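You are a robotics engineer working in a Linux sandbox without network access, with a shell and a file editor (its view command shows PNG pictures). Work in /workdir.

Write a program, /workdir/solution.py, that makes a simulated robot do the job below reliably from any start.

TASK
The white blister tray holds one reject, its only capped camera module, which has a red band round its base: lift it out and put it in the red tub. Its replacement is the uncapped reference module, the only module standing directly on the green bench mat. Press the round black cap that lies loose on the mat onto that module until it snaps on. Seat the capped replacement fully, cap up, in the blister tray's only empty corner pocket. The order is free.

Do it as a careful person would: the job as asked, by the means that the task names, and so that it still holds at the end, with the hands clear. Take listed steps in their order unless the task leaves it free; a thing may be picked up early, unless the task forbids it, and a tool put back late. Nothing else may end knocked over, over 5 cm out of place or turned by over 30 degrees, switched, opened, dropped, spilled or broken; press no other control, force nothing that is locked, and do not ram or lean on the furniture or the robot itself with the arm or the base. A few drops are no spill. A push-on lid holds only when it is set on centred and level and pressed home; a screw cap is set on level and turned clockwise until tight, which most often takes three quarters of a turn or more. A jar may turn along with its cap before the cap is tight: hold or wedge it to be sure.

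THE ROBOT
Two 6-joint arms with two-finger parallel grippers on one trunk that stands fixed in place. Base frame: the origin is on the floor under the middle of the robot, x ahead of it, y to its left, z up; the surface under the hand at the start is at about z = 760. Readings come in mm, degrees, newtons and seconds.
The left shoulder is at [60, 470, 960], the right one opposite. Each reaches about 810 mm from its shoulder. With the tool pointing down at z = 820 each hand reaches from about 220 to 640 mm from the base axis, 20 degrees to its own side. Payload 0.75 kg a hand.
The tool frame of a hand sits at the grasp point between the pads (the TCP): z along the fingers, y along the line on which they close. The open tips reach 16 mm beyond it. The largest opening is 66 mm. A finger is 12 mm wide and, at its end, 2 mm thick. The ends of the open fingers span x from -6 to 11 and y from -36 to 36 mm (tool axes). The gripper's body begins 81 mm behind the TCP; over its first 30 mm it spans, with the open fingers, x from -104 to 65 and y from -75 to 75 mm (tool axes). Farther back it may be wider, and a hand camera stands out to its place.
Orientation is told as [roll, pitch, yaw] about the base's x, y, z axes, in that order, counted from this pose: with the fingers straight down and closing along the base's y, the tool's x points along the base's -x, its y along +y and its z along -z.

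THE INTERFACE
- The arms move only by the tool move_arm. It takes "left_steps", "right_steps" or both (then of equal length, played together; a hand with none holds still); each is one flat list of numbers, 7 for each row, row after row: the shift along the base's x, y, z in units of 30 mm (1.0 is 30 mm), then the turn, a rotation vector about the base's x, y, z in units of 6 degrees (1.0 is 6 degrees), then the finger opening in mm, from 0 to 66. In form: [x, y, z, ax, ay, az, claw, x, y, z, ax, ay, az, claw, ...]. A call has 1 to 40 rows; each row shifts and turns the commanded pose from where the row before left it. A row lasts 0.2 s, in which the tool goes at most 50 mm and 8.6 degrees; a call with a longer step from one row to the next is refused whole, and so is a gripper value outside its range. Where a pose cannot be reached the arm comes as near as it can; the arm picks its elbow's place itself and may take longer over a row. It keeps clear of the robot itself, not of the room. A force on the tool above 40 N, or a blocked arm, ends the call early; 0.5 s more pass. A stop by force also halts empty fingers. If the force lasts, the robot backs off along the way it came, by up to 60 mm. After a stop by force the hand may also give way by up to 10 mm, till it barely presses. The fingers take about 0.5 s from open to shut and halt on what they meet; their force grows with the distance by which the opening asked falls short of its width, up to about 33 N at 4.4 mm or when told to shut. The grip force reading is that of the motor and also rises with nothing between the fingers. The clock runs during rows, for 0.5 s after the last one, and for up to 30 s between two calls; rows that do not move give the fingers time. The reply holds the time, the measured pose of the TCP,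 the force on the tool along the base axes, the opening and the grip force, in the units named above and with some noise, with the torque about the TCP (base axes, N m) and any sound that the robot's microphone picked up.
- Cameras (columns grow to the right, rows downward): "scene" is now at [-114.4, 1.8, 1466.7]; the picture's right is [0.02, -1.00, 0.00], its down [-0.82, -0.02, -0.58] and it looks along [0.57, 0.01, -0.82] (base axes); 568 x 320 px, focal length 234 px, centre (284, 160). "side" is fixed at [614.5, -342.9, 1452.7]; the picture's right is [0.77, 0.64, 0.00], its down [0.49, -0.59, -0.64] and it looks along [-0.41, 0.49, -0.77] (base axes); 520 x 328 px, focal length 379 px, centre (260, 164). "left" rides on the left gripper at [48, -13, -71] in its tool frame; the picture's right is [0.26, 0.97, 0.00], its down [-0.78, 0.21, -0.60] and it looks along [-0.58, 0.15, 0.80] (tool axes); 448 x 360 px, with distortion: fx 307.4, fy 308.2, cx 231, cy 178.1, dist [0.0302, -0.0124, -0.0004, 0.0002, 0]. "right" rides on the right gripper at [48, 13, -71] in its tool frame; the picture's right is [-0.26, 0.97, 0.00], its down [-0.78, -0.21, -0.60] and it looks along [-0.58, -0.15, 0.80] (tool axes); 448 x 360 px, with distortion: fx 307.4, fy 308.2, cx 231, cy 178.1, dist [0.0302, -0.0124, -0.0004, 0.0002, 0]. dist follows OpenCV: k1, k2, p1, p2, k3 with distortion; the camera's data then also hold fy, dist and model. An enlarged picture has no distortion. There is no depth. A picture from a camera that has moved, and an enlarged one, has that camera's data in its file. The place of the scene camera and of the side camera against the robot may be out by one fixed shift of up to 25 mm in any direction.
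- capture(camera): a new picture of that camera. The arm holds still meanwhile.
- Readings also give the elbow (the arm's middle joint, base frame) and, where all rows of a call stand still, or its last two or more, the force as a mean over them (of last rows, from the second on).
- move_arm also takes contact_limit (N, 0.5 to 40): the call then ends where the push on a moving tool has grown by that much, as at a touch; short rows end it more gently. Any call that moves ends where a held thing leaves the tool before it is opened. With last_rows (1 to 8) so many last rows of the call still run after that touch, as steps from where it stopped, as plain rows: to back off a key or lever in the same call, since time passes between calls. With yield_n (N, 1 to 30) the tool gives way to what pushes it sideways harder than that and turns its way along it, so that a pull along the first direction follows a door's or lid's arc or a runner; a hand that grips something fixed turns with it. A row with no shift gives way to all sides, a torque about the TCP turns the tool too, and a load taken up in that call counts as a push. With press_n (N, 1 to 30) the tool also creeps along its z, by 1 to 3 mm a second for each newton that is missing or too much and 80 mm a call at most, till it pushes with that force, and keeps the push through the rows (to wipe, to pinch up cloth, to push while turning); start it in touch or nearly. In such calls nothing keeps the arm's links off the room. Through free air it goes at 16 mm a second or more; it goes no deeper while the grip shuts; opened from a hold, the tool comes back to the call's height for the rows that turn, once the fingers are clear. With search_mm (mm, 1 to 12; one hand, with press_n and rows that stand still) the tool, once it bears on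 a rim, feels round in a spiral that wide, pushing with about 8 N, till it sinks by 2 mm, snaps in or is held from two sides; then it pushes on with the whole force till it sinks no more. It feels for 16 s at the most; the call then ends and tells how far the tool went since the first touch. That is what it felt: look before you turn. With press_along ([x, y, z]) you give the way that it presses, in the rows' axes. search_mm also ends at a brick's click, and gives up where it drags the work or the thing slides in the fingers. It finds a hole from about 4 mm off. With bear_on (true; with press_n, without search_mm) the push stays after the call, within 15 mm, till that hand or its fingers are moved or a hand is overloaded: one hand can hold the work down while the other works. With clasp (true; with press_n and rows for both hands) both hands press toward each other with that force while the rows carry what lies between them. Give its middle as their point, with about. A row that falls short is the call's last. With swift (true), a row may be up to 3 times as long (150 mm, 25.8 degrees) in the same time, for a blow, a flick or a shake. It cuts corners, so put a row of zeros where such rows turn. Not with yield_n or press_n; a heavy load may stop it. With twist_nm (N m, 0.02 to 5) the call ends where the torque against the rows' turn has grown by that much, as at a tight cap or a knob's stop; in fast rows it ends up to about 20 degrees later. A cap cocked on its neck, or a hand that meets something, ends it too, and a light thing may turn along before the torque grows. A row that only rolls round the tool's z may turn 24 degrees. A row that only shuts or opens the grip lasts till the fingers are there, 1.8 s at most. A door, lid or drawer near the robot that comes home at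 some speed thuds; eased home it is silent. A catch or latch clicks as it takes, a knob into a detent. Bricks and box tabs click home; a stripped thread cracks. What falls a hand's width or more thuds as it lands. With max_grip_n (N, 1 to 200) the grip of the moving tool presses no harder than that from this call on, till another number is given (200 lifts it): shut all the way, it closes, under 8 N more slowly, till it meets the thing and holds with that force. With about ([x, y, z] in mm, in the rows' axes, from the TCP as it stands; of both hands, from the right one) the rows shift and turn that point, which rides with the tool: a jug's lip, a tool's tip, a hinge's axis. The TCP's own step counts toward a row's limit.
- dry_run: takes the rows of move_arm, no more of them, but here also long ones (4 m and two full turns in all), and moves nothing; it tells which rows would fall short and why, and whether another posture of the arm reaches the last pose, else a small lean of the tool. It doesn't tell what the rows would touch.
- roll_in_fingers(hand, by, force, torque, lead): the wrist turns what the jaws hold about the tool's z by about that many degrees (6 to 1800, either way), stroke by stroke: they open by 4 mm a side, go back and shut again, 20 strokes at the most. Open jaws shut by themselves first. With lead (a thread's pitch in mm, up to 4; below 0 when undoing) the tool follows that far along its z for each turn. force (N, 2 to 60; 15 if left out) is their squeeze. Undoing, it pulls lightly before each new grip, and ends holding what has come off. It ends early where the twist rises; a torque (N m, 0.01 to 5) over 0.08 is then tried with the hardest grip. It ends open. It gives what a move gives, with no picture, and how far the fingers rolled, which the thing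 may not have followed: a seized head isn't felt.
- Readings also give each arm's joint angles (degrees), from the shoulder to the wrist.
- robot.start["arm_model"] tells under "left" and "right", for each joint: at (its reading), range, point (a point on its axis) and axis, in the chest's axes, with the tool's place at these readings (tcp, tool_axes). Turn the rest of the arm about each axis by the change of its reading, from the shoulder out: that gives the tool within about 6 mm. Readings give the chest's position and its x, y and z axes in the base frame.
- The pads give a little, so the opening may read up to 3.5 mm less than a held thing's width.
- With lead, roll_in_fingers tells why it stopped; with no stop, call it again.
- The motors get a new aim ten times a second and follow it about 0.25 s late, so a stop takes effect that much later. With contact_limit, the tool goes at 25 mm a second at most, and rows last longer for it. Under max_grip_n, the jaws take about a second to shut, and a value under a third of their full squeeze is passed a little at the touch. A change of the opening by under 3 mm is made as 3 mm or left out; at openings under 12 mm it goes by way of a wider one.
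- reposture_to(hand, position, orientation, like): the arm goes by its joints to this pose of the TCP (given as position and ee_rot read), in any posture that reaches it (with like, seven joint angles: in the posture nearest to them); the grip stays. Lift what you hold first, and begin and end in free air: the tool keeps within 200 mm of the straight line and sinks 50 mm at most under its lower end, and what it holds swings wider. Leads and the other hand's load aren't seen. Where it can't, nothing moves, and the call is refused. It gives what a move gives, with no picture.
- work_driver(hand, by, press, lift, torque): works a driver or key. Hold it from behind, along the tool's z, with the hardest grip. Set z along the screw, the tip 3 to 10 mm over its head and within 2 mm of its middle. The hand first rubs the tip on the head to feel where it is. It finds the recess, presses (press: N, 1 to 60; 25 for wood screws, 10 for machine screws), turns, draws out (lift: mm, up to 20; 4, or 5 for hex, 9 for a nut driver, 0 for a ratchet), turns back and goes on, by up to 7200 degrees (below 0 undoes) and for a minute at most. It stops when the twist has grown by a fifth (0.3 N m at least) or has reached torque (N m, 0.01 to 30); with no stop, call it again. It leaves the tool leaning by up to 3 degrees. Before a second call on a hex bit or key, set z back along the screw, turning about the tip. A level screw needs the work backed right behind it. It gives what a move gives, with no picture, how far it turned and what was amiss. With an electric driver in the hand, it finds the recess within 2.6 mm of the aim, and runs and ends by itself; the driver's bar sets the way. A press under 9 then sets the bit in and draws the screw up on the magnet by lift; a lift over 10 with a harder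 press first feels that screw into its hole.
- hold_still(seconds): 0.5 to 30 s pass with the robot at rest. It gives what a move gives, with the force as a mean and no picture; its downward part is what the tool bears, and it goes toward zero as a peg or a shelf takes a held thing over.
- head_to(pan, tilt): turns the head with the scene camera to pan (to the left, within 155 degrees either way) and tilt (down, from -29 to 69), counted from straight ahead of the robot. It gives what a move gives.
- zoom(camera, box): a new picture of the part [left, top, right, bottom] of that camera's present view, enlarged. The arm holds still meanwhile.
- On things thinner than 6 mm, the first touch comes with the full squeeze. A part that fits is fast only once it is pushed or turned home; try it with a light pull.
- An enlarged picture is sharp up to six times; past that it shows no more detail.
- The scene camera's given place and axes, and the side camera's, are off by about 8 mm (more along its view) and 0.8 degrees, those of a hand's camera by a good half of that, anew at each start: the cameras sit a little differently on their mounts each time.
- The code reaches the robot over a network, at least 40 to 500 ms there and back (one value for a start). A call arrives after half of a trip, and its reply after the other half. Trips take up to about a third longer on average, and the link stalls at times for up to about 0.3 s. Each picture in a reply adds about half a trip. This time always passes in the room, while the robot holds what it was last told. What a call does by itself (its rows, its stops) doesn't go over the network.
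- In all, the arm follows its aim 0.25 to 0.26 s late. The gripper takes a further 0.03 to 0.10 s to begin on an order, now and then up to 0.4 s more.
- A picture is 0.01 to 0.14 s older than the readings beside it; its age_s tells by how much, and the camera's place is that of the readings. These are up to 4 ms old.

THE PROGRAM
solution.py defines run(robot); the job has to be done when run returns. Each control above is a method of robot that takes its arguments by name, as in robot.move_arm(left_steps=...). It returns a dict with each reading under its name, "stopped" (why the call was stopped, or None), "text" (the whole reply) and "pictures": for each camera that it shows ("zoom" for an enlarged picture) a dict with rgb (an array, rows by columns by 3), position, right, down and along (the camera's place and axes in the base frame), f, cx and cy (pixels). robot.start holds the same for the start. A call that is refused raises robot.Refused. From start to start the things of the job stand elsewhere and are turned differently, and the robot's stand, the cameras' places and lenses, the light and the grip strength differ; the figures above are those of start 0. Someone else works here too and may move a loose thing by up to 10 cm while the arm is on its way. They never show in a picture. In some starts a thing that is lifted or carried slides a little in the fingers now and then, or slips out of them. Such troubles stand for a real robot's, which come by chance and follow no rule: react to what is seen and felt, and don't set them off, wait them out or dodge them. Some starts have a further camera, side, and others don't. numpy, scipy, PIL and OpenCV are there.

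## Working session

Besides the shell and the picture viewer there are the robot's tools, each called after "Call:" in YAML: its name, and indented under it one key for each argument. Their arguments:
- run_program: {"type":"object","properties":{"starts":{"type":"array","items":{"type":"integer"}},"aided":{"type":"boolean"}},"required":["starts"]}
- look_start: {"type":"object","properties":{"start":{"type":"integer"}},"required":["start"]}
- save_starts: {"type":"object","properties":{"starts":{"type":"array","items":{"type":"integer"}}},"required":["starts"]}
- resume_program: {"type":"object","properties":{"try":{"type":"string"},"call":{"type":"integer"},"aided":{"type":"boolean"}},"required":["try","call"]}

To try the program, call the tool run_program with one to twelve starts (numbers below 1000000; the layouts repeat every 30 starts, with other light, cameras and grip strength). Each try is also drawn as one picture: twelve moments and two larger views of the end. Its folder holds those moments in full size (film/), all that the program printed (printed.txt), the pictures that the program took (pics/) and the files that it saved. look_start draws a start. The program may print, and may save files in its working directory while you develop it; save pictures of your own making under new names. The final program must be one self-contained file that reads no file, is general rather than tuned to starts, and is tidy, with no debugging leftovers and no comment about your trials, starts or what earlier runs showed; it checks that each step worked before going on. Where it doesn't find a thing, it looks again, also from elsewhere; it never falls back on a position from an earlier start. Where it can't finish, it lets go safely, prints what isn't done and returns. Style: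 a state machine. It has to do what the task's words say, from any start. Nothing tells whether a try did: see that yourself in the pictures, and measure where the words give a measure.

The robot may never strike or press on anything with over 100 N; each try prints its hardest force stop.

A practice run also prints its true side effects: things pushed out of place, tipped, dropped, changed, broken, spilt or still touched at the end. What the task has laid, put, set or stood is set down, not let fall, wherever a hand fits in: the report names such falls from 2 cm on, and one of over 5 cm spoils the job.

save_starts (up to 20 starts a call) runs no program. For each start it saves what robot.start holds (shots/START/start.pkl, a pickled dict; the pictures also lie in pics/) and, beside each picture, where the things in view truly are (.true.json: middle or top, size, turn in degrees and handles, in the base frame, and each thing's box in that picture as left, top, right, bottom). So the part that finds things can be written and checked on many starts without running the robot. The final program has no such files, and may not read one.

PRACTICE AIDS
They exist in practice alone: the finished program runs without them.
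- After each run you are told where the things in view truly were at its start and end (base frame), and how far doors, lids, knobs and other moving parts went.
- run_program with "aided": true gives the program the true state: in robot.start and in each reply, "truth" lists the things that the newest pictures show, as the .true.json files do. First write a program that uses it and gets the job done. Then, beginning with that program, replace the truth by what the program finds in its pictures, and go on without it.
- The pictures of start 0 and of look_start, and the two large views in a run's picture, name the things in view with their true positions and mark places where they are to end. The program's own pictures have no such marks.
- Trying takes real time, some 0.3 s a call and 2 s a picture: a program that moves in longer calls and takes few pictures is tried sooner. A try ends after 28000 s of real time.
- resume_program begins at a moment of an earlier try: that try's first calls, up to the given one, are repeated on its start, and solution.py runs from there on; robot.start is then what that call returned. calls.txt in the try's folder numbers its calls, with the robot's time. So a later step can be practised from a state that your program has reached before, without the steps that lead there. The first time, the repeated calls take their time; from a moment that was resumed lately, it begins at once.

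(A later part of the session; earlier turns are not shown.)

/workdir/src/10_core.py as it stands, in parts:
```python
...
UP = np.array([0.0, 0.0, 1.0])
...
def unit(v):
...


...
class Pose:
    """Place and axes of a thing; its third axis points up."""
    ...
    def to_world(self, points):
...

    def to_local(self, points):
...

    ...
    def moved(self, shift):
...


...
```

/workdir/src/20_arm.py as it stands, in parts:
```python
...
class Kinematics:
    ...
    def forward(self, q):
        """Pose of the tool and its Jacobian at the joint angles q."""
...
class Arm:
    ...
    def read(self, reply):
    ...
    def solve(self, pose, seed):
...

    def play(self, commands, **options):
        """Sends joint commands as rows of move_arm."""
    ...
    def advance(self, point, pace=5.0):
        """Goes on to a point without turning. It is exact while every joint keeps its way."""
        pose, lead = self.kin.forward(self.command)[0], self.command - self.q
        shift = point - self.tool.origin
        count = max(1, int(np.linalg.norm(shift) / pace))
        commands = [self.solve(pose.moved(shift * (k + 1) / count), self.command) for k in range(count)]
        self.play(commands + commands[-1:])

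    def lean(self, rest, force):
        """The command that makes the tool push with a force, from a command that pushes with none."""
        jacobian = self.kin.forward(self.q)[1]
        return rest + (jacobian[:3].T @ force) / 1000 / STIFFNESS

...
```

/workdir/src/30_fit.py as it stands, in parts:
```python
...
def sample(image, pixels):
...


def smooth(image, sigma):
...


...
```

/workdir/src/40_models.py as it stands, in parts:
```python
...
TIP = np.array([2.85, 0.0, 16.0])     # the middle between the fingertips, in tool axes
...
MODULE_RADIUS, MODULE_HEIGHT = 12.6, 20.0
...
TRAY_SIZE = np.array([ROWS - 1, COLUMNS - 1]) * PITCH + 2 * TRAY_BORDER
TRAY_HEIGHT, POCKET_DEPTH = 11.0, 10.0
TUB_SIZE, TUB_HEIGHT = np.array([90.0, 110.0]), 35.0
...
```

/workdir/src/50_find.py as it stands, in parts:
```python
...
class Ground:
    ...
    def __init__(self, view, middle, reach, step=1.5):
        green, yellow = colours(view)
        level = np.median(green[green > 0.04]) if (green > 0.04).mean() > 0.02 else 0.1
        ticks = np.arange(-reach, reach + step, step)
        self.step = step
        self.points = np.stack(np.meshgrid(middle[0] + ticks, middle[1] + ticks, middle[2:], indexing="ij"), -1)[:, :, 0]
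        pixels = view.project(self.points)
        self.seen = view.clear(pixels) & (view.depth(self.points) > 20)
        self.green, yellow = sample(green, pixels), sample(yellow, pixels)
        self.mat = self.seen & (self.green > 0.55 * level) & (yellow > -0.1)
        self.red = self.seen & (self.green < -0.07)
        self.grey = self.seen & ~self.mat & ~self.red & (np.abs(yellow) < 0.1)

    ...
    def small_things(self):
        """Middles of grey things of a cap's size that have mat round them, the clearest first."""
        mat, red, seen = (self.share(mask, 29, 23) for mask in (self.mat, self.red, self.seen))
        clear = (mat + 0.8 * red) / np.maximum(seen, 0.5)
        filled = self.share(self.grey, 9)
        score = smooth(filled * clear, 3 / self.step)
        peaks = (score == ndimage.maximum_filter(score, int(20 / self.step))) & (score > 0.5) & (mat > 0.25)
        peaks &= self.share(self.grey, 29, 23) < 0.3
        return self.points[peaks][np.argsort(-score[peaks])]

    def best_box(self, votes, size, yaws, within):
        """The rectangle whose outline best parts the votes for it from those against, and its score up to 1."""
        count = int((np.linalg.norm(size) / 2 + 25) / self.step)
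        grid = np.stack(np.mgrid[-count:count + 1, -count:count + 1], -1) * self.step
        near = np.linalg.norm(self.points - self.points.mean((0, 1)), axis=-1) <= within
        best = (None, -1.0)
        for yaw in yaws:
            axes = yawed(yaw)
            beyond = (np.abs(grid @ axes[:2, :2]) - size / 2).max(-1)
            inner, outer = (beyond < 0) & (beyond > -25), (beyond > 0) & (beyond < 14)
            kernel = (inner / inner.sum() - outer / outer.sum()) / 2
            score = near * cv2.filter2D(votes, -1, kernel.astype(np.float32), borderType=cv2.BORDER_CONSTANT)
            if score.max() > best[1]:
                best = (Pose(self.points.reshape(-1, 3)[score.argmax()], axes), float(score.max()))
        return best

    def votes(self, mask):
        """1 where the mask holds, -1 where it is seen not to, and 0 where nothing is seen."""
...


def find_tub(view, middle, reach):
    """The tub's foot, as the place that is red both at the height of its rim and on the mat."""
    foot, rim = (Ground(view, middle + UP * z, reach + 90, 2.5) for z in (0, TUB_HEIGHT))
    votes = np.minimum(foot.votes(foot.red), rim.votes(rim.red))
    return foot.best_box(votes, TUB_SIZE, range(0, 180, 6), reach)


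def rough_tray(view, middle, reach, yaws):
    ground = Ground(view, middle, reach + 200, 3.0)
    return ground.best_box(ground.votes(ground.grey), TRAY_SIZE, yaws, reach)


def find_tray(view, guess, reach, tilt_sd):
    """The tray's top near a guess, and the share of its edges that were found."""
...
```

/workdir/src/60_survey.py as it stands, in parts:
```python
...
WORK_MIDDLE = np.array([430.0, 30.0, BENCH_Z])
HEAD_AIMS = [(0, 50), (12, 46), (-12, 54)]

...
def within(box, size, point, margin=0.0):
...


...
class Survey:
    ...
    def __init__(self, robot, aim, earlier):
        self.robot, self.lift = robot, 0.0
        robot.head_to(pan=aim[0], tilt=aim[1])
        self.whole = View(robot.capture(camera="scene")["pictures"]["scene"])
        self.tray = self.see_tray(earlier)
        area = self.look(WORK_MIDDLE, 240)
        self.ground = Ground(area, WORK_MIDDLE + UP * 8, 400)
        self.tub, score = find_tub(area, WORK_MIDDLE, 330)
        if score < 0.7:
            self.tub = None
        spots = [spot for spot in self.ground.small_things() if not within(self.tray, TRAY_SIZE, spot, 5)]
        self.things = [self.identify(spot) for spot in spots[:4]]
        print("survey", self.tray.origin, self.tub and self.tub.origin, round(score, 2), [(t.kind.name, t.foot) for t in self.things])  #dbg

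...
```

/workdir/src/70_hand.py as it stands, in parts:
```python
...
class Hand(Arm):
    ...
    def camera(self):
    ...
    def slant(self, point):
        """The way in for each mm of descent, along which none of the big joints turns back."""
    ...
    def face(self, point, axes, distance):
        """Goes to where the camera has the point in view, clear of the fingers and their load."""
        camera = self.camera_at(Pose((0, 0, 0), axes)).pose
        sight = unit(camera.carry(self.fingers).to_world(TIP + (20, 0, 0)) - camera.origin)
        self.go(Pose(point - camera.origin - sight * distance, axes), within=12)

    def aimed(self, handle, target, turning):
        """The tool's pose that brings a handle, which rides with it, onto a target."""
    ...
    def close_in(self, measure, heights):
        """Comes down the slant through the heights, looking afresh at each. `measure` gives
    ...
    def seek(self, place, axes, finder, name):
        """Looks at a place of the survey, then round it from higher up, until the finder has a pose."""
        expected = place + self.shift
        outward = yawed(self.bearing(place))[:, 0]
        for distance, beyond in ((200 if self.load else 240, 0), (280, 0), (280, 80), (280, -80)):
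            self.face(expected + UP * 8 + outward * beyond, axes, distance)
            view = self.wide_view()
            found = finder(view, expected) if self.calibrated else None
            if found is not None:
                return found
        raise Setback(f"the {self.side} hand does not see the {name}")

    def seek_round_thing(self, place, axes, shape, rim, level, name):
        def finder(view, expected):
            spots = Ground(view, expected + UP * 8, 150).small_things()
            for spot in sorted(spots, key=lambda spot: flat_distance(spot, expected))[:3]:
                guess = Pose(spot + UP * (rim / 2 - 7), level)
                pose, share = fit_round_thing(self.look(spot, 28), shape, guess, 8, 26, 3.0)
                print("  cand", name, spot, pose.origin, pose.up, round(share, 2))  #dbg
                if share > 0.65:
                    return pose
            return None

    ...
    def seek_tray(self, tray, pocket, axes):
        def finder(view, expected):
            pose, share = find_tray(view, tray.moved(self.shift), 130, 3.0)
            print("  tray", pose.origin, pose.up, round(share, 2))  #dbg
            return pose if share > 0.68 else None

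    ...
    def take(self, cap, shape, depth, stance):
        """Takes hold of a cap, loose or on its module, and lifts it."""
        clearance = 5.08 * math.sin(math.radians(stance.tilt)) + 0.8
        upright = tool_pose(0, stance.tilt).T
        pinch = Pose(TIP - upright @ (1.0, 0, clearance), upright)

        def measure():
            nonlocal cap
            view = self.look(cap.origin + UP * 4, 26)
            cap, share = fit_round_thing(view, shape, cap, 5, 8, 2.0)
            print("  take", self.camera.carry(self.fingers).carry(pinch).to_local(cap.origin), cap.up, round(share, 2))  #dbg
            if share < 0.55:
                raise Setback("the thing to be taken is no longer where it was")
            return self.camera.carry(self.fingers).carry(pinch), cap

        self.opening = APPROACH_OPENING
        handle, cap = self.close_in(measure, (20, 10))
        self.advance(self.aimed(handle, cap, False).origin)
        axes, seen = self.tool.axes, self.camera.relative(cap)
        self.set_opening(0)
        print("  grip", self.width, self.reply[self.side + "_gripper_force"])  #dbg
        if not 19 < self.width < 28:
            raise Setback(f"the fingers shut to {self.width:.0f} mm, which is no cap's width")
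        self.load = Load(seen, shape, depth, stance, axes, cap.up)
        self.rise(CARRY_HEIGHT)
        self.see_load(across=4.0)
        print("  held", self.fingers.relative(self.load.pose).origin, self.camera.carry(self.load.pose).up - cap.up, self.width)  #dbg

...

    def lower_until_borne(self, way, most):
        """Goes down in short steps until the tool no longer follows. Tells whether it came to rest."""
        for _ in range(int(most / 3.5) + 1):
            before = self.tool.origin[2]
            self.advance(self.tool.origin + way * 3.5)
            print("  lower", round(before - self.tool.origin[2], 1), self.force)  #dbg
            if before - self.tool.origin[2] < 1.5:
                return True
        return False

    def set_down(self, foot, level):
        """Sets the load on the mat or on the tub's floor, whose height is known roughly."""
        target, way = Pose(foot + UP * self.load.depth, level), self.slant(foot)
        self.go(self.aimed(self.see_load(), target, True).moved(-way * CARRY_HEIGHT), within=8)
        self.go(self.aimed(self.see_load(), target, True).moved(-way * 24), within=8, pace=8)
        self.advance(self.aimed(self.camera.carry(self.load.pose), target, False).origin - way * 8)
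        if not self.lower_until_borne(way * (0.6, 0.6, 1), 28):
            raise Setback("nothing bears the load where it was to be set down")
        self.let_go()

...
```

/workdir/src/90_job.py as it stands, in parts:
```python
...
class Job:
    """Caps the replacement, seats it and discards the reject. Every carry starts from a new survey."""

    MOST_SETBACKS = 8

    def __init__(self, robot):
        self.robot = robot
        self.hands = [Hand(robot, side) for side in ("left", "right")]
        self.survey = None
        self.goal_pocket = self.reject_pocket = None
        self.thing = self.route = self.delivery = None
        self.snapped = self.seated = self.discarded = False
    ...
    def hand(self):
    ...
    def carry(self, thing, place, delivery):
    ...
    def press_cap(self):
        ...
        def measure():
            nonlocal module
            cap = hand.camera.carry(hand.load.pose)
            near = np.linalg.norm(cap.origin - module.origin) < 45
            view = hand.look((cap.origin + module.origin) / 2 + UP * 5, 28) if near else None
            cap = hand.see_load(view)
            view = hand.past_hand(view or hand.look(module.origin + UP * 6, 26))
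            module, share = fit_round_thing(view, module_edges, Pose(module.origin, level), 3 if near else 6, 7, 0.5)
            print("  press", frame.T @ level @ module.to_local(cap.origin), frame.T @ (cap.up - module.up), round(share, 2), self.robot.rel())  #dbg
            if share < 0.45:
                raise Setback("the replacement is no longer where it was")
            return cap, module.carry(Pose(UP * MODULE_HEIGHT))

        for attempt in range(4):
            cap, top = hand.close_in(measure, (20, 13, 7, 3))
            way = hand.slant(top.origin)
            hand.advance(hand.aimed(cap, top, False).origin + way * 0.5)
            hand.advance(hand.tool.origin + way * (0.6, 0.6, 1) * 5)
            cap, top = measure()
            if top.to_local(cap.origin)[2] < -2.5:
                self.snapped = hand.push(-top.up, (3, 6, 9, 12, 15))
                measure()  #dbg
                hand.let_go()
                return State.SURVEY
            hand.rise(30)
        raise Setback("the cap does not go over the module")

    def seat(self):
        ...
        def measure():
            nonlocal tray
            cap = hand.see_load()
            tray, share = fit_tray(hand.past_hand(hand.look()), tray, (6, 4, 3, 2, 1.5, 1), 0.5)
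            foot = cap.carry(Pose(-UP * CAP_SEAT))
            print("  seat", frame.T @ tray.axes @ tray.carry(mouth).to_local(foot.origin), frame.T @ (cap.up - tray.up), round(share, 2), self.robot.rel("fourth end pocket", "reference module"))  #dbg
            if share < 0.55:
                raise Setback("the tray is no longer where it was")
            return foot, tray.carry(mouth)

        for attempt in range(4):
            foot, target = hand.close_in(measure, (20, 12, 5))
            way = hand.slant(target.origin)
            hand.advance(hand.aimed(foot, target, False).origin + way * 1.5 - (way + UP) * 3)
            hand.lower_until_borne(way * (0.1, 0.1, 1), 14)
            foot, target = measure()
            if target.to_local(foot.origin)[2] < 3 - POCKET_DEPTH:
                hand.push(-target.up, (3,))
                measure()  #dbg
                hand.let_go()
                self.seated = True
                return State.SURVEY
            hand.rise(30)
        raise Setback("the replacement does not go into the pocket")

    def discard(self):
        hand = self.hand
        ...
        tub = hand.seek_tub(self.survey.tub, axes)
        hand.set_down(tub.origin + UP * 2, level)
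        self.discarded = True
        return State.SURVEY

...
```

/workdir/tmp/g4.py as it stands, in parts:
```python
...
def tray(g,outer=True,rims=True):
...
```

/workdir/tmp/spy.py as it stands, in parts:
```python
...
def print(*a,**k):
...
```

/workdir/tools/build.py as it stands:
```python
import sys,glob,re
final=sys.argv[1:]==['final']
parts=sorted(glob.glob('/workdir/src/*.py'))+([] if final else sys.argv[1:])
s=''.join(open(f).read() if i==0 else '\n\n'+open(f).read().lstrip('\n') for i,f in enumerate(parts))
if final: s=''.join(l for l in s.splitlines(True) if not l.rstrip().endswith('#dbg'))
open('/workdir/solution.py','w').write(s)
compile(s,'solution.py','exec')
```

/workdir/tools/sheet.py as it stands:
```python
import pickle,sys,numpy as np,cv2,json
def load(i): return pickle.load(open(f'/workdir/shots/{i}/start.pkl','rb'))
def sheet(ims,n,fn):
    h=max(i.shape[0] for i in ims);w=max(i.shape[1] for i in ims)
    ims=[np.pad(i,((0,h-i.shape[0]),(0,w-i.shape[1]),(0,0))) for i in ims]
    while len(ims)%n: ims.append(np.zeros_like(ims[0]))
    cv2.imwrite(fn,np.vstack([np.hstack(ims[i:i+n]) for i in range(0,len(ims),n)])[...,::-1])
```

```bash
cd /workdir && python3 - <<'E'
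def sub(fn,*pairs):
    s=open(fn).read()
    for a,b in pairs:
        assert s.count(a)==1,(fn,a,s.count(a))
        s=s.replace(a,b)
    open(fn,'w').write(s)
sub('src/50_find.py',
("""        self.mat = self.seen""","""        self.bright = sample(smooth(view.rgb.mean(2), 0.7), pixels)
        self.mat = self.seen"""),
("""        return self.points[peaks][np.argsort(-score[peaks])]
""","""        return [spot for spot in self.points[peaks][np.argsort(-score[peaks])] if self.contrast(spot) > 0.9]

    def contrast(self, spot):
        \"\"\"The span of brightness at a spot, against the brightness round it. Shadows have little.\"\"\"
        distance = np.linalg.norm(self.points - spot, axis=-1)
        dark, light = np.percentile(self.bright[distance < 14], (8, 95))
        return (light - dark) / max(np.median(self.bright[self.seen & (distance > 23) & (distance < 29)]), 1.0)
"""),
('''        """The rectangle whose outline best parts the votes for it from those against, and its score up to 1."""''',
'''        """The rectangle whose outline best parts the votes for it from those against. Also gives
        its score, up to 1, and the share of its outline that has votes."""'''),
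("best = (None, -1.0)","best = (None, -1.0, 0.0)"),
("""                best = (Pose(self.points.reshape(-1, 3)[score.argmax()], axes), float(score.max()))
""","""                x, y = np.unravel_index(score.argmax(), score.shape)
                voted = np.pad(np.abs(votes), count)[x:x + 2 * count + 1, y:y + 2 * count + 1]
                best = (Pose(self.points[x, y], axes), float(score.max()), float((voted * np.abs(kernel)).sum()))
"""),
("""    return foot.best_box(votes, TUB_SIZE, range(0, 180, 6), reach)
""","""    tub, score, voted = foot.best_box(votes, TUB_SIZE, range(0, 180, 6), reach)
    print("  tub", tub.origin, round(score, 2), round(voted, 2))  #dbg
    return tub if score > max(0.4, 0.75 * voted) else None
"""),
("return ground.best_box(ground.votes(ground.grey), TRAY_SIZE, yaws, reach)","return ground.best_box(ground.votes(ground.grey), TRAY_SIZE, yaws, reach)[:2]"),
)
sub('src/60_survey.py',
("""        self.tub, score = find_tub(area, WORK_MIDDLE, 330)
        if score < 0.7:
            self.tub = None
""","""        self.tub = find_tub(area, WORK_MIDDLE, 330)
"""),
("if not within(self.tray, TRAY_SIZE, spot, 5)]","\n                 if spot[0] < FARTHEST and not within(self.tray, TRAY_SIZE, spot, 5)]"),
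("self.ground.small_things() \n","self.ground.small_things()\n"),
("HEAD_AIMS =","FARTHEST = 650.0\nHEAD_AIMS ="),
("round(score, 2), [(t.kind.name, t.foot) for t in self.things])","*[f'{t.kind.name}{t.foot[:2].round().astype(int)}' for t in self.things])"),
)
sub('src/20_arm.py',
('''    def lean(self''','''    def sink(self, shift):
        """Goes on straight down by a few mm. The base joint and the elbow, which hardly have to
        move for that, are left without lead, or they would creep on."""
        lead = (self.command - self.q) * (0, 1, 0.15, 1, 1, 1)
        steps = [self.solve(self.tool.moved(shift * share), self.q) + lead for share in (0.0, 0.5, 1.0)]
        self.play(steps + steps[-1:])

    def lean(self'''),
("""        pose, lead = self.kin.forward(self.command)[0], self.command - self.q
        shift = point - self.tool.origin
""","""        pose, shift = self.kin.forward(self.command)[0], point - self.tool.origin
"""))
sub('src/70_hand.py',
("""sight = unit(camera.carry(self.fingers).to_world(TIP + (20, 0, 0)) - camera.origin)""",
"""past = (13, 24 * self.sign, 0) if self.load else (18, 0, 0)
        sight = unit(camera.carry(self.fingers).to_world(TIP + past) - camera.origin)"""),
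("((200 if self.load else 240, 0), (280, 0), (280, 80), (280, -80))","((230, 0), (290, 70), (290, -70))"),
("find_tray(view, tray.moved(self.shift), 130, 3.0)","find_tray(view, tray.moved(self.shift), 60, 3.0)"),
("""        def finder(view, expected):
            pose, score = find_tub(view, expected, 130)
            print("  tub", pose.origin, round(score, 2))  #dbg
            return pose if score > 0.45 else None

        return self.seek(tub.origin, axes, finder, "tub")""","""        return self.seek(tub.origin, axes, lambda view, expected: find_tub(view, expected, 130), "tub")"""),
("clearance = 5.08 * math.sin(math.radians(stance.tilt)) + 0.8","clearance = 5.08 * math.sin(math.radians(stance.tilt)) + (1.0 if depth else 2.5)"),
('''    def lower_until_borne(self, way, most):''','''    def lower_until_borne(self, up, most):'''),
("self.advance(self.tool.origin + way * 3.5)","self.sink(-up * 3.5)"),
("self.lower_until_borne(way * (0.6, 0.6, 1), 28)","self.lower_until_borne(UP, 28)"),
)
sub('src/90_job.py',
("return cap, module.carry(Pose(UP * MODULE_HEIGHT))","return cap, module.carry(Pose(UP * (MODULE_HEIGHT + 2.5)))"),
("""            cap, top = hand.close_in(measure, (20, 13, 7, 3))
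            way = hand.slant(top.origin)
            hand.advance(hand.aimed(cap, top, False).origin + way * 0.5)
            hand.advance(hand.tool.origin + way * (0.6, 0.6, 1) * 5)
            cap, top = measure()
            if top.to_local(cap.origin)[2] < -2.5:""","""            cap, top = hand.close_in(measure, (20, 11, 5, 0))
            hand.sink(top.to_world(-UP * 7.5) - cap.origin)
            cap, top = measure()
            if top.to_local(cap.origin)[2] < -4.5:"""),
("return foot, tray.carry(mouth)","return foot, tray.carry(mouth).moved(tray.up * 2.5)"),
("""            foot, target = hand.close_in(measure, (20, 12, 5))
            way = hand.slant(target.origin)
            hand.advance(hand.aimed(foot, target, False).origin + way * 1.5 - (way + UP) * 3)
            hand.lower_until_borne(way * (0.1, 0.1, 1), 14)
""","""            foot, target = hand.close_in(measure, (20, 11, 5, 0))
            hand.sink(target.to_world(-UP * 6) - foot.origin)
            hand.lower_until_borne(target.up, 12)
"""),
("< 3 - POCKET_DEPTH:","< -POCKET_DEPTH:"),
("tub.origin + UP * 2","tub.origin + UP * 4"),
("MOST_SETBACKS = 8","MOST_SETBACKS = 3"),
)
E
cat > tools/ed.py <<'E'
def sub(fn,*pairs):
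    s=open('/workdir/'+fn).read()
    for a,b in pairs:
        assert s.count(a)==1,(fn,a,s.count(a))
        s=s.replace(a,b)
    open('/workdir/'+fn,'w').write(s)
E
cat > tools/brief.py <<'E'
import sys,re,glob
# brief.py runprefix [regex]
rx=sys.argv[2] if len(sys.argv)>2 else r'^[A-Z_]+:|!!|^route|^calls|Error|File'
for d in sorted(glob.glob('/workdir/runs/'+sys.argv[1]+'*'),key=lambda d:int(d.split('start')[-1])):
    print('--',d.split('/')[-1])
    for l in open(d+'/log.txt'):
        if re.search(rx,l): print(re.sub(r'\[ +','[',re.sub(r'  +',' ',l.rstrip()))[:150])
E
python3 tools/build.py tmp/spy.py
```

```text
(no output)
```

Call:
run_program:
  starts: [0,1,3,5,6,14]
  aided: true

```text
start 0: the program ran to its end; ended at 233 s after 172 calls; force stops 0; side effects: none; picture: runs/017_start0/film.png
truly, at the start (base frame, mm): red-banded reject module middle [432.0, -153.0, 771.0], turned -90.0 degrees; reject tub middle [326.0, 44.0, 777.0], turned -179.0 degrees; reference module middle [406.0, 35.0, 770.0], turned -52.0 degrees; fourth end pocket top [432.0, -86.0, 761.0], turned 90.0 degrees; round cap middle [432.0, -153.0, 778.0], turned -90.0 degrees; camera module middle [432.0, -220.0, 771.0], turned 90.0 degrees; camera module middle [431.0, -254.0, 771.0], turned 89.0 degrees; camera module middle [466.0, -221.0, 771.0], turned 88.0 degrees; camera module middle [500.0, -120.0, 771.0], turned 90.0 degrees; camera module middle [500.0, -154.0, 771.0], turned 88.0 degrees; camera module middle [499.0, -86.0, 771.0], turned 91.0 degrees; camera module middle [499.0, -187.0, 771.0], turned 98.0 degrees; camera module middle [466.0, -254.0, 771.0], turned 85.0 degrees; camera module middle [500.0, -221.0, 771.0], turned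 93.0 degrees; round cap middle [470.0, 130.0, 766.0], turned -90.0 degrees; camera module middle [533.0, -154.0, 771.0], turned 95.0 degrees
truly, at the end (base frame, mm): red-banded reject module middle [338.0, -27.0, 774.0], turned -78.0 degrees; reject tub middle [337.0, -20.0, 777.0], turned -178.0 degrees; reference module middle [436.0, -82.0, 771.0], turned -31.0 degrees; fourth end pocket top [434.0, -84.0, 761.0], turned 90.0 degrees; camera module middle [432.0, -252.0, 771.0], turned 88.0 degrees; camera module middle [433.0, -218.0, 771.0], turned 89.0 degrees; camera module middle [467.0, -253.0, 771.0], turned 85.0 degrees; camera module middle [467.0, -219.0, 771.0], turned 87.0 degrees; camera module middle [501.0, -253.0, 771.0], turned 96.0 degrees; camera module middle [501.0, -219.0, 771.0], turned 93.0 degrees; camera module middle [534.0, -253.0, 771.0], turned 85.0 degrees; camera module middle [501.0, -185.0, 771.0], turned 98.0 degrees; camera module middle [535.0, -220.0, 771.0], turned 89.0 degrees; camera module middle [501.0, -152.0, 771.0], turned 88.0 degrees; camera module middle [568.0, -253.0, 771.0], turned 90.0 degrees; camera module middle [534.0, -186.0, 771.0], turned 97.0 degrees

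start 1: the program ran to its end; ended at 178 s after 162 calls; force stops 0; side effects: none; picture: runs/017_start1/film.png
truly, at the start (base frame, mm): red-banded reject module middle [382.0, -103.0, 771.0], turned -90.0 degrees; reject tub middle [298.0, 120.0, 777.0], turned 64.0 degrees; reference module middle [443.0, 91.0, 770.0], turned -164.0 degrees; fourth end pocket top [382.0, -36.0, 761.0], turned 90.0 degrees; round cap middle [382.0, -103.0, 778.0], turned -90.0 degrees; round cap middle [420.0, 180.0, 766.0], turned -90.0 degrees; camera module middle [382.0, -170.0, 771.0], turned 90.0 degrees; camera module middle [416.0, -171.0, 771.0], turned 88.0 degrees; camera module middle [381.0, -205.0, 771.0], turned 89.0 degrees; camera module middle [450.0, -104.0, 771.0], turned 88.0 degrees; camera module middle [449.0, -137.0, 771.0], turned 98.0 degrees; camera module middle [450.0, -70.0, 771.0], turned 90.0 degrees; camera module middle [416.0, -204.0, 771.0], turned 85.0 degrees; camera module middle [450.0, -171.0, 771.0], turned 93.0 degrees; camera module middle [449.0, -36.0, 771.0], turned 91.0 degrees; camera module middle [483.0, -104.0, 771.0], turned 95.0 degrees
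truly, at the end (base frame, mm): red-banded reject module middle [300.0, 115.0, 774.0], turned -66.0 degrees; reject tub middle [298.0, 120.0, 777.0], turned 64.0 degrees; reference module middle [385.0, -38.0, 771.0], turned -176.0 degrees; fourth end pocket top [383.0, -37.0, 761.0], turned 90.0 degrees; camera module middle [383.0, -205.0, 771.0], turned 89.0 degrees; camera module middle [417.0, -205.0, 771.0], turned 85.0 degrees; camera module middle [383.0, -171.0, 771.0], turned 90.0 degrees; round cap middle [300.0, 115.0, 781.0], turned -66.0 degrees; camera module middle [451.0, -205.0, 771.0], turned 97.0 degrees; camera module middle [417.0, -171.0, 771.0], turned 88.0 degrees; camera module middle [451.0, -171.0, 771.0], turned 93.0 degrees; camera module middle [485.0, -205.0, 771.0], turned 86.0 degrees; camera module middle [485.0, -172.0, 771.0], turned 90.0 degrees; camera module middle [450.0, -138.0, 771.0], turned 98.0 degrees; camera module middle [518.0, -205.0, 771.0], turned 91.0 degrees; camera module middle [484.0, -138.0, 771.0], turned 98.0 degrees

start 3: the program ran to its end; ended at 179 s after 157 calls; force stops 0; side effects: none; picture: runs/017_start3/film.png
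truly, at the start (base frame, mm): red-banded reject module middle [432.0, -153.0, 771.0], turned -90.0 degrees; reject tub middle [366.0, 79.0, 777.0], turned 25.0 degrees; reference module middle [515.0, 64.0, 770.0], turned 44.0 degrees; fourth end pocket top [432.0, -86.0, 761.0], turned 90.0 degrees; round cap middle [432.0, -153.0, 778.0], turned -90.0 degrees; camera module middle [432.0, -220.0, 771.0], turned 90.0 degrees; camera module middle [431.0, -254.0, 771.0], turned 89.0 degrees; camera module middle [466.0, -221.0, 771.0], turned 88.0 degrees; round cap middle [470.0, 130.0, 766.0], turned -90.0 degrees; camera module middle [466.0, -254.0, 771.0], turned 85.0 degrees; camera module middle [500.0, -154.0, 771.0], turned 88.0 degrees; camera module middle [500.0, -120.0, 771.0], turned 90.0 degrees; camera module middle [499.0, -187.0, 771.0], turned 98.0 degrees; camera module middle [499.0, -86.0, 771.0], turned 91.0 degrees; camera module middle [500.0, -221.0, 771.0], turned 93.0 degrees; camera module middle [500.0, -255.0, 771.0], turned 97.0 degrees
truly, at the end (base frame, mm): red-banded reject module middle [363.0, 71.0, 774.0], turned -70.0 degrees; reject tub middle [366.0, 79.0, 777.0], turned 25.0 degrees; reference module middle [431.0, -86.0, 771.0], turned 26.0 degrees; fourth end pocket top [432.0, -86.0, 761.0], turned 90.0 degrees; camera module middle [431.0, -254.0, 771.0], turned 89.0 degrees; camera module middle [432.0, -220.0, 771.0], turned 90.0 degrees; camera module middle [466.0, -254.0, 771.0], turned 85.0 degrees; camera module middle [466.0, -220.0, 771.0], turned 88.0 degrees; camera module middle [500.0, -255.0, 771.0], turned 97.0 degrees; camera module middle [500.0, -221.0, 771.0], turned 93.0 degrees; camera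 module middle [533.0, -254.0, 771.0], turned 86.0 degrees; camera module middle [499.0, -187.0, 771.0], turned 98.0 degrees; round cap middle [363.0, 71.0, 781.0], turned -70.0 degrees; camera module middle [534.0, -221.0, 771.0], turned 90.0 degrees; camera module middle [500.0, -153.0, 771.0], turned 88.0 degrees; round cap middle [431.0, -86.0, 778.0], turned -101.0 degrees

start 5: the program ran to its end; ended at 280 s after 214 calls; force stops 0; side effects: reference module/cap is still touched; picture: runs/017_start5/film.png
truly, at the start (base frame, mm): red-banded reject module middle [432.0, -153.0, 771.0], turned -90.0 degrees; reject tub middle [335.0, 30.0, 777.0], turned -59.0 degrees; reference module middle [463.0, -7.0, 770.0], turned -32.0 degrees; fourth end pocket top [432.0, -86.0, 761.0], turned 90.0 degrees; round cap middle [432.0, -153.0, 778.0], turned -90.0 degrees; camera module middle [432.0, -220.0, 771.0], turned 90.0 degrees; camera module middle [431.0, -255.0, 771.0], turned 89.0 degrees; camera module middle [466.0, -221.0, 771.0], turned 88.0 degrees; camera module middle [466.0, -254.0, 771.0], turned 85.0 degrees; camera module middle [499.0, -187.0, 771.0], turned 98.0 degrees; camera module middle [500.0, -154.0, 771.0], turned 88.0 degrees; round cap middle [470.0, 130.0, 766.0], turned -90.0 degrees; camera module middle [500.0, -221.0, 771.0], turned 93.0 degrees; camera module middle [500.0, -120.0, 771.0], turned 90.0 degrees; camera module middle [500.0, -255.0, 771.0], turned 97.0 degrees; camera module middle [499.0, -86.0, 771.0], turned 91.0 degrees
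truly, at the end (base frame, mm): red-banded reject module middle [432.0, -153.0, 771.0], turned -90.0 degrees; reject tub middle [335.0, 30.0, 777.0], turned -59.0 degrees; reference module middle [424.0, -111.0, 826.0], turned -28.0 degrees; fourth end pocket top [432.0, -86.0, 761.0], turned 90.0 degrees; round cap middle [424.0, -111.0, 833.0], turned -87.0 degrees; round cap middle [432.0, -153.0, 778.0], turned -90.0 degrees; camera module middle [500.0, -120.0, 771.0], turned 90.0 degrees; camera module middle [499.0, -86.0, 771.0], turned 91.0 degrees; camera module middle [500.0, -154.0, 771.0], turned 88.0 degrees; camera module middle [499.0, -187.0, 771.0], turned 98.0 degrees; camera module middle [432.0, -220.0, 771.0], turned 90.0 degrees; camera module middle [534.0, -119.0, 771.0], turned 90.0 degrees; camera module middle [533.0, -86.0, 771.0], turned 89.0 degrees; camera module middle [466.0, -221.0, 771.0], turned 88.0 degrees; camera module middle [533.0, -154.0, 771.0], turned 95.0 degrees; camera module middle [533.0, -187.0, 771.0], turned 98.0 degrees

start 6: the program ran to its end; ended at 128 s after 97 calls; force stops 0; side effects: none; picture: runs/017_start6/film.png
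truly, at the start (base frame, mm): red-banded reject module middle [432.0, -153.0, 771.0], turned -90.0 degrees; reject tub middle [362.0, 100.0, 777.0], turned -96.0 degrees; reference module middle [481.0, 178.0, 770.0], turned 30.0 degrees; fourth end pocket top [432.0, -86.0, 761.0], turned 90.0 degrees; round cap middle [470.0, 130.0, 766.0], turned -90.0 degrees; round cap middle [432.0, -153.0, 778.0], turned -90.0 degrees; camera module middle [432.0, -220.0, 771.0], turned 90.0 degrees; camera module middle [431.0, -254.0, 771.0], turned 89.0 degrees; camera module middle [466.0, -221.0, 771.0], turned 88.0 degrees; camera module middle [500.0, -120.0, 771.0], turned 90.0 degrees; camera module middle [500.0, -154.0, 771.0], turned 88.0 degrees; camera module middle [499.0, -86.0, 771.0], turned 91.0 degrees; camera module middle [499.0, -187.0, 771.0], turned 98.0 degrees; camera module middle [466.0, -254.0, 771.0], turned 85.0 degrees; camera module middle [500.0, -221.0, 771.0], turned 93.0 degrees; camera module middle [534.0, -119.0, 771.0], turned 90.0 degrees
truly, at the end (base frame, mm): red-banded reject module middle [432.0, -153.0, 771.0], turned -90.0 degrees; reject tub middle [362.0, 100.0, 777.0], turned -96.0 degrees; reference module middle [475.0, 179.0, 770.0], turned 36.0 degrees; fourth end pocket top [432.0, -86.0, 761.0], turned 90.0 degrees; camera module middle [431.0, -254.0, 771.0], turned 89.0 degrees; camera module middle [432.0, -220.0, 771.0], turned 90.0 degrees; camera module middle [466.0, -254.0, 771.0], turned 85.0 degrees; camera module middle [466.0, -221.0, 771.0], turned 88.0 degrees; camera module middle [500.0, -255.0, 771.0], turned 97.0 degrees; round cap middle [432.0, -153.0, 778.0], turned -90.0 degrees; round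 cap middle [477.0, 177.0, 781.0], turned -100.0 degrees; camera module middle [500.0, -221.0, 771.0], turned 93.0 degrees; camera module middle [533.0, -254.0, 771.0], turned 86.0 degrees; camera module middle [499.0, -187.0, 771.0], turned 98.0 degrees; camera module middle [534.0, -221.0, 771.0], turned 90.0 degrees; camera module middle [500.0, -154.0, 771.0], turned 88.0 degrees

start 14: the program ran to its end; ended at 242 s after 224 calls; force stops 0; side effects: none; picture: runs/017_start14/film.png
truly, at the start (base frame, mm): red-banded reject module middle [432.0, -203.0, 771.0], turned -90.0 degrees; reject tub middle [340.0, 25.0, 777.0], turned 97.0 degrees; reference module middle [399.0, 130.0, 770.0], turned 165.0 degrees; fourth end pocket top [432.0, -136.0, 761.0], turned 90.0 degrees; round cap middle [470.0, 80.0, 766.0], turned -90.0 degrees; round cap middle [432.0, -203.0, 778.0], turned -90.0 degrees; camera module middle [499.0, -136.0, 771.0], turned 91.0 degrees; camera module middle [500.0, -170.0, 771.0], turned 90.0 degrees; camera module middle [432.0, -270.0, 771.0], turned 90.0 degrees; camera module middle [500.0, -204.0, 771.0], turned 88.0 degrees; camera module middle [466.0, -271.0, 771.0], turned 88.0 degrees; camera module middle [499.0, -237.0, 771.0], turned 98.0 degrees; camera module middle [533.0, -136.0, 771.0], turned 89.0 degrees; camera module middle [431.0, -304.0, 771.0], turned 89.0 degrees; camera module middle [534.0, -169.0, 771.0], turned 90.0 degrees; camera module middle [533.0, -204.0, 771.0], turned 95.0 degrees
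truly, at the end (base frame, mm): red-banded reject module middle [432.0, -202.0, 771.0], turned -90.0 degrees; reject tub middle [340.0, 25.0, 777.0], turned 97.0 degrees; reference module middle [433.0, -134.0, 771.0], turned 133.0 degrees; fourth end pocket top [433.0, -135.0, 761.0], turned 90.0 degrees; round cap middle [432.0, -202.0, 778.0], turned -90.0 degrees; camera module middle [432.0, -269.0, 771.0], turned 90.0 degrees; camera module middle [466.0, -270.0, 771.0], turned 88.0 degrees; round cap middle [433.0, -134.0, 778.0], turned -119.0 degrees; camera module middle [500.0, -203.0, 771.0], turned 88.0 degrees; camera module middle [499.0, -236.0, 771.0], turned 98.0 degrees; camera module middle [431.0, -304.0, 771.0], turned 89.0 degrees; camera module middle [500.0, -169.0, 771.0], turned 90.0 degrees; camera module middle [500.0, -270.0, 771.0], turned 93.0 degrees; camera module middle [466.0, -304.0, 771.0], turned 85.0 degrees; camera module middle [500.0, -135.0, 771.0], turned 91.0 degrees; camera module middle [533.0, -203.0, 771.0], turned 95.0 degrees
```

```bash
cd /workdir; python3 tools/brief.py 017
```

```text
-- 017_start0
route left 3.0 PRESS_CAP 12 [(544, 0), (570, 30)]
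 !! 48 heard: snap
route right 4.0 SEAT 16 [(594, -30), (520, 0)]
route right 0.0 DISCARD 20 [(477, 0), (513, 0)]
calls 172 pics 90 cpu 15
-- 017_start1
route left 0.0 PRESS_CAP 20 [(463, 0), (540, 0)]
 !! 67 heard: snap
route left 0.0 SEAT 20 [(537, 0), (603, 0)]
route right 0.1 DISCARD 24 [(478, 0), (628, 0)]
calls 162 pics 85 cpu 14
-- 017_start3
route left 0.0 PRESS_CAP 20 [(519, 0), (596, 0)]
 !! 49 heard: snap
route left 0.9 SEAT 28 [(596, 0), (655, 0)]
route right 0.1 DISCARD 24 [(481, 0), (628, 0)]
calls 157 pics 87 cpu 16
-- 017_start5
route left 0.1 PRESS_CAP 20 [(526, 0), (618, 0)]
 !! 46 heard: snap
route right 0.0 SEAT 20 [(612, 0), (534, 0)]
SEAT: the tray is no longer where it was
route right 0.0 SEAT 20 [(605, 0), (534, 0)]
SEAT: the tray is no longer where it was
route right 0.0 SEAT 20 [(596, 0), (534, 0)]
SEAT: the tray is no longer where it was
route right 0.0 SEAT 20 [(589, 0), (534, 0)]
SEAT: the tray is no longer where it was
calls 214 pics 104 cpu 20
-- 017_start6
route left 2.8 PRESS_CAP 12 [(531, -15), (510, -15)]
SURVEY: the cap and the replacement are not both in sight
SURVEY: the cap and the replacement are not both in sight
SURVEY: the cap and the replacement are not both in sight
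SURVEY: the cap and the replacement are not both in sight
calls 97 pics 54 cpu 11
-- 017_start14
route left 0.0 PRESS_CAP 20 [(569, 0), (484, 0)]
PRESS_CAP: the replacement is no longer where it was
route left 0.0 PRESS_CAP 20 [(563, 0), (485, 0)]
 !! 96 heard: snap
route left 0.1 PASS_ON 24 [(481, 0), (624, 0)]
route right 0.0 SEAT 20 [(483, 0), (506, 0)]
route right 0.0 DISCARD 20 [(465, 0), (571, 0)]
PICK_UP: the thing to be taken is no longer where it was
route right 0.0 DISCARD 20 [(465, 0), (571, 0)]
PICK_UP: the thing to be taken is no longer where it was
route right 0.0 DISCARD 20 [(465, 0), (571, 0)]
PICK_UP: the thing to be taken is no longer where it was
calls 224 pics 111 cpu 22
```

```bash
cd /workdir && python3 tools/brief.py 017 'held|  press|  push|^PRESS' | awk '/^--/{print;n=0;next} /held/{if(n==0)print;n++;next} {print}' | grep -v 'press \[-[0-9][0-9]\.' | cut -c1-110
```

```text
-- 017_start0
 held [5.70 -0.89 17.29] [0.07 0.10 -0.00] 23.5
 press [-2.21 -3.57 33.93] [0.01 -0.01 -0.00] 0.94 T[-3 0 30] 0 2
 press [-1.22 -2.36 29.33] [0.01 -0.01 -0.00] 0.94 T[-2 0 25] 0 2
 press [-0.66 -0.87 22.53] [0.01 -0.01 -0.00] 0.92 T[-1 0 18] 0 2
 press [-0.16 -0.76 14.88] [0.00 -0.01 -0.00] 0.9 T[0 0 10] 0 2
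 push 3 [402.10 24.00 793.70] [3.30 -7.70 8.00] False
 push 6 [401.90 24.00 792.30] [0.20 0.10 12.90] True
 press [-0.87 -1.47 13.53] [-0.00 -0.01 -0.00] 0.83 T[0 0 7] 1 2
 push 3 [433.40 -84.40 792.50] [-3.90 -2.30 15.50] False
-- 017_start1
 held [3.18 -0.80 15.52] [0.07 0.12 -0.01] 23.7
 press [-9.83 -3.56 43.00] [0.01 -0.00 0.00] 0.8 T[-8 5 40] 0 0
 press [-4.97 -2.92 33.79] [0.01 -0.00 0.00] 0.77 T[-4 2 30] 0 0
 press [-3.60 -1.46 27.38] [0.01 -0.01 0.00] 0.75 T[-3 2 23] 0 0
 press [-0.02 -0.83 23.45] [0.01 -0.00 0.00] 0.74 T[0 0 19] 0 0
 press [1.69 -0.38 20.15] [0.01 -0.01 -0.00] 0.69 T[2 -1 15] 1 1
 press [0.61 -0.94 44.76] [0.02 -0.01 0.00] 0.83 T[2 -1 41] 0 1
 press [-4.91 -2.41 33.68] [-0.00 -0.01 -0.00] 0.75 T[-4 2 30] 0 0
 press [-2.68 -1.17 27.75] [-0.00 -0.01 -0.00] 0.74 T[-2 1 24] 0 0
 press [-0.74 -0.39 22.59] [-0.00 -0.00 -0.00] 0.72 T[0 0 18] 0 0
 press [-0.09 0.68 16.21] [-0.01 -0.00 -0.00] 0.73 T[2 0 11] 0 1
 push 3 [435.20 86.00 791.70] [1.40 -1.60 7.00] False
 push 6 [435.10 86.20 791.40] [2.80 -6.30 14.20] False
 push 9 [434.20 86.20 790.70] [11.10 -14.80 18.00] True
 press [-4.91 -1.63 17.10] [-0.03 -0.04 -0.00] 0.69 T[-1 0 6] 3 3
 push 3 [380.10 -43.00 792.80] [6.20 -12.50 12.20] False
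-- 017_start3
 held [5.02 -0.32 23.12] [-0.00 0.02 0.00] 19.4
 press [-9.00 -5.59 42.83] [0.01 -0.00 -0.00] 0.77 T[-11 3 39] 0 0
 press [-5.01 -3.23 33.74] [0.00 -0.00 -0.00] 0.79 T[-6 2 30] 0 0
 press [-1.63 -1.11 27.96] [0.00 -0.00 -0.00] 0.78 T[-2 1 24] 0 0
 press [-0.70 -0.84 23.14] [0.00 0.00 0.00] 0.77 T[-1 0 19] 0 0
 press [0.73 -0.02 13.63] [0.00 -0.00 -0.00] 0.86 T[0 0 9] 0 0
 push 3 [509.90 63.90 797.00] [13.20 -12.20 9.20] False
 push 6 [509.60 64.00 795.90] [7.40 -6.90 13.10] True
 press [-0.00 -0.22 11.85] [-0.01 -0.00 -0.00] 0.8 T[0 0 7] 1 1
 push 3 [425.30 -83.20 791.90] [2.70 -4.40 9.80] False
-- 017_start5
 held [7.49 -0.75 19.07] [0.07 0.02 -0.00] 23.0
 press [-8.50 -4.56 42.28] [0.00 -0.00 -0.00] 0.87 T[-10 4 39] 0 0
 press [-5.43 -2.71 34.20] [0.00 -0.00 -0.00] 0.87 T[-6 3 30] 0 0
 press [-1.49 -1.58 28.20] [-0.00 -0.00 -0.00] 0.88 T[-2 1 24] 0 1
 press [-0.23 -1.13 21.95] [0.00 -0.00 -0.00] 0.87 T[-1 0 18] 0 0
 press [0.66 -0.23 13.50] [0.01 -0.00 -0.00] 0.85 T[0 0 9] 0 0
 push 3 [459.90 -5.00 793.20] [-0.20 -0.70 7.10] True
 press [-0.26 -0.48 12.21] [0.00 -0.01 -0.00] 0.77 T[0 0 7] 1 1
-- 017_start6
 held [3.60 0.16 16.99] [-0.07 -0.04 -0.00] 24.3
 press [-4.51 -2.35 33.55] [0.00 0.00 -0.00] 0.89 T[-7 1 29] 0 0
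 press [-1.85 -0.84 27.85] [0.00 0.00 -0.00] 0.88 T[-3 1 23] 0 0
 press [0.76 0.79 22.48] [0.00 0.00 -0.00] 0.89 T[0 1 18] 0 0
 press [2.46 1.66 19.34] [0.08 -0.00 -0.01] 0.77 T[2 0 15] 1 5
 press [4.27 2.08 46.78] [0.13 -0.01 -0.01] 0.79 T[4 -1 44] 0 7
 press [-2.11 -3.00 33.46] [0.00 0.01 -0.00] 0.78 T[-5 -1 29] 0 0
 press [-2.97 -0.19 28.22] [0.01 0.01 -0.00] 0.83 T[-4 2 24] 0 0
 press [-0.22 0.21 21.43] [0.01 0.01 -0.00] 0.85 T[-1 0 17] 0 1
 press [2.01 0.90 16.14] [0.40 -0.02 -0.10] 0.89 T[3 -2 11] 0 24
 push 3 [481.10 184.80 794.40] [0.30 1.30 10.60] False
 push 6 [480.40 184.50 794.40] [-8.40 5.20 15.20] False
 push 9 [479.80 184.20 794.10] [9.60 -3.80 21.90] False
 push 12 [478.50 184.30 793.10] [9.70 -4.30 25.50] False
 push 15 [475.70 185.90 790.50] [8.60 -3.80 24.80] False
 press [1.61 0.28 16.43] [0.37 -0.07 -0.09] 0.74 T[3 -2 11] 0 23
-- 017_start14
 held [3.92 0.21 18.73] [-0.04 -0.06 -0.01] 23.1
PRESS_CAP: the replacement is no longer where it was
 press [-2.62 -3.65 32.96] [0.06 -0.02 -0.00] 0.92 T[-4 0 29] 0 4
 press [-2.74 -1.19 27.29] [0.07 -0.02 -0.00] 0.96 T[-2 2 23] 0 4
 press [0.22 -0.37 22.93] [0.07 -0.02 -0.00] 0.96 T[0 0 19] 0 4
 press [0.83 0.06 14.74] [0.08 -0.02 -0.00] 0.95 T[1 0 10] 0 4
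 push 3 [396.50 131.90 794.00] [-3.40 2.20 4.50] False
 push 6 [395.90 132.80 793.30] [7.60 -5.70 13.30] False
 push 9 [395.00 133.80 791.90] [4.50 -6.90 17.10] True
 press [-1.32 -0.90 14.39] [-0.07 -0.01 -0.00] 0.66 T[-1 1 7] 2 4
 push 3 [429.60 -133.90 797.30] [7.50 5.60 15.90] False
```

```bash
cd /workdir && python3 tools/brief.py 017_start5 '  seat|  tray|^SEAT' | head -12; python3 tools/brief.py 017_start6 'identify|survey' | sed -n 1,12p;  python3 tools/brief.py 017_start14 '  take|  tray|^PICK' | tail -8;  python3 tools/pics.py tmp/a.png 4 '017_start6@PRESS@-4:' '017_start6@SURVEY.*zoom@7:9' '017_start5@SEAT.*wide@3:5' '017_start14@PRESS@2:5' '017_start14@PICK@-1:'
```

```text
-- 017_start5
 tray [541.58 -185.77 762.20] [0.03 0.02 1.00] 0.88
 seat [-63.21 69.76 100.66] [-0.01 -0.01 0.00] 0.87 T[-96 -3 116] None 0
 seat [-20.58 -10.19 40.40] [0.00 0.02 0.00] 0.37 T[-8 -26 64] None 1
SEAT: the tray is no longer where it was
 tray [541.53 -185.79 762.27] [0.03 0.02 1.00] 0.86
 seat [-61.13 69.00 100.28] [-0.00 -0.01 -0.00] 0.88 T[-94 -2 116] None 0
 seat [-20.98 -9.67 42.92] [-0.01 0.02 0.00] 0.39 T[-8 -25 66] None 0
SEAT: the tray is no longer where it was
 tray [541.44 -185.44 762.27] [0.03 0.02 1.00] 0.88
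 seat [-61.44 70.49 101.08] [-0.01 0.00 0.00] 0.88 T[-95 -1 117] None 0
 seat [-23.22 -10.85 38.49] [0.00 0.01 0.00] 0.37 T[-9 -28 62] None 1
-- 017_start6
 identify [469.50 170.00 768.00] 0.43 0.59 1.0
 identify [460.50 120.50 768.00] 0.89 0.42 1.0
survey [544.70 -177.50 771.00] [355.00 92.50 760.00] MODULE[470 168] CAP[460 121]
 identify [468.00 170.00 768.00] 0.61 0.61 0.21
survey [544.59 -177.46 771.00] [355.00 92.50 760.00] MODULE[463 170]
 identify [468.00 170.00 768.00] 0.6 0.59 0.21
survey [544.59 -177.46 771.00] [355.00 92.50 760.00] MODULE[463 170]
 identify [468.00 170.00 768.00] 0.6 0.59 0.21
survey [544.59 -177.46 771.00] [355.00 92.50 760.00] MODULE[463 170]
 identify [468.00 170.00 768.00] 0.61 0.62 0.21
survey [544.59 -177.46 771.00] [355.00 92.50 760.00] MODULE[463 170]
 tray [556.08 -208.94 773.12] [-0.01 -0.05 1.00] 0.88
 take [65.42 -20.76 -96.68] [-0.01 -0.05 1.00] 0.98
 take [26.69 3.02 -49.72] [-0.00 -0.07 1.00] 0.25
PICK_UP: the thing to be taken is no longer where it was
 tray [556.50 -209.11 773.18] [-0.01 -0.05 1.00] 0.88
 take [65.13 -21.14 -97.29] [-0.01 -0.05 1.00] 0.97
 take [24.31 1.97 -50.29] [-0.01 -0.06 1.00] 0.24
PICK_UP: the thing to be taken is no longer where it was
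12
```

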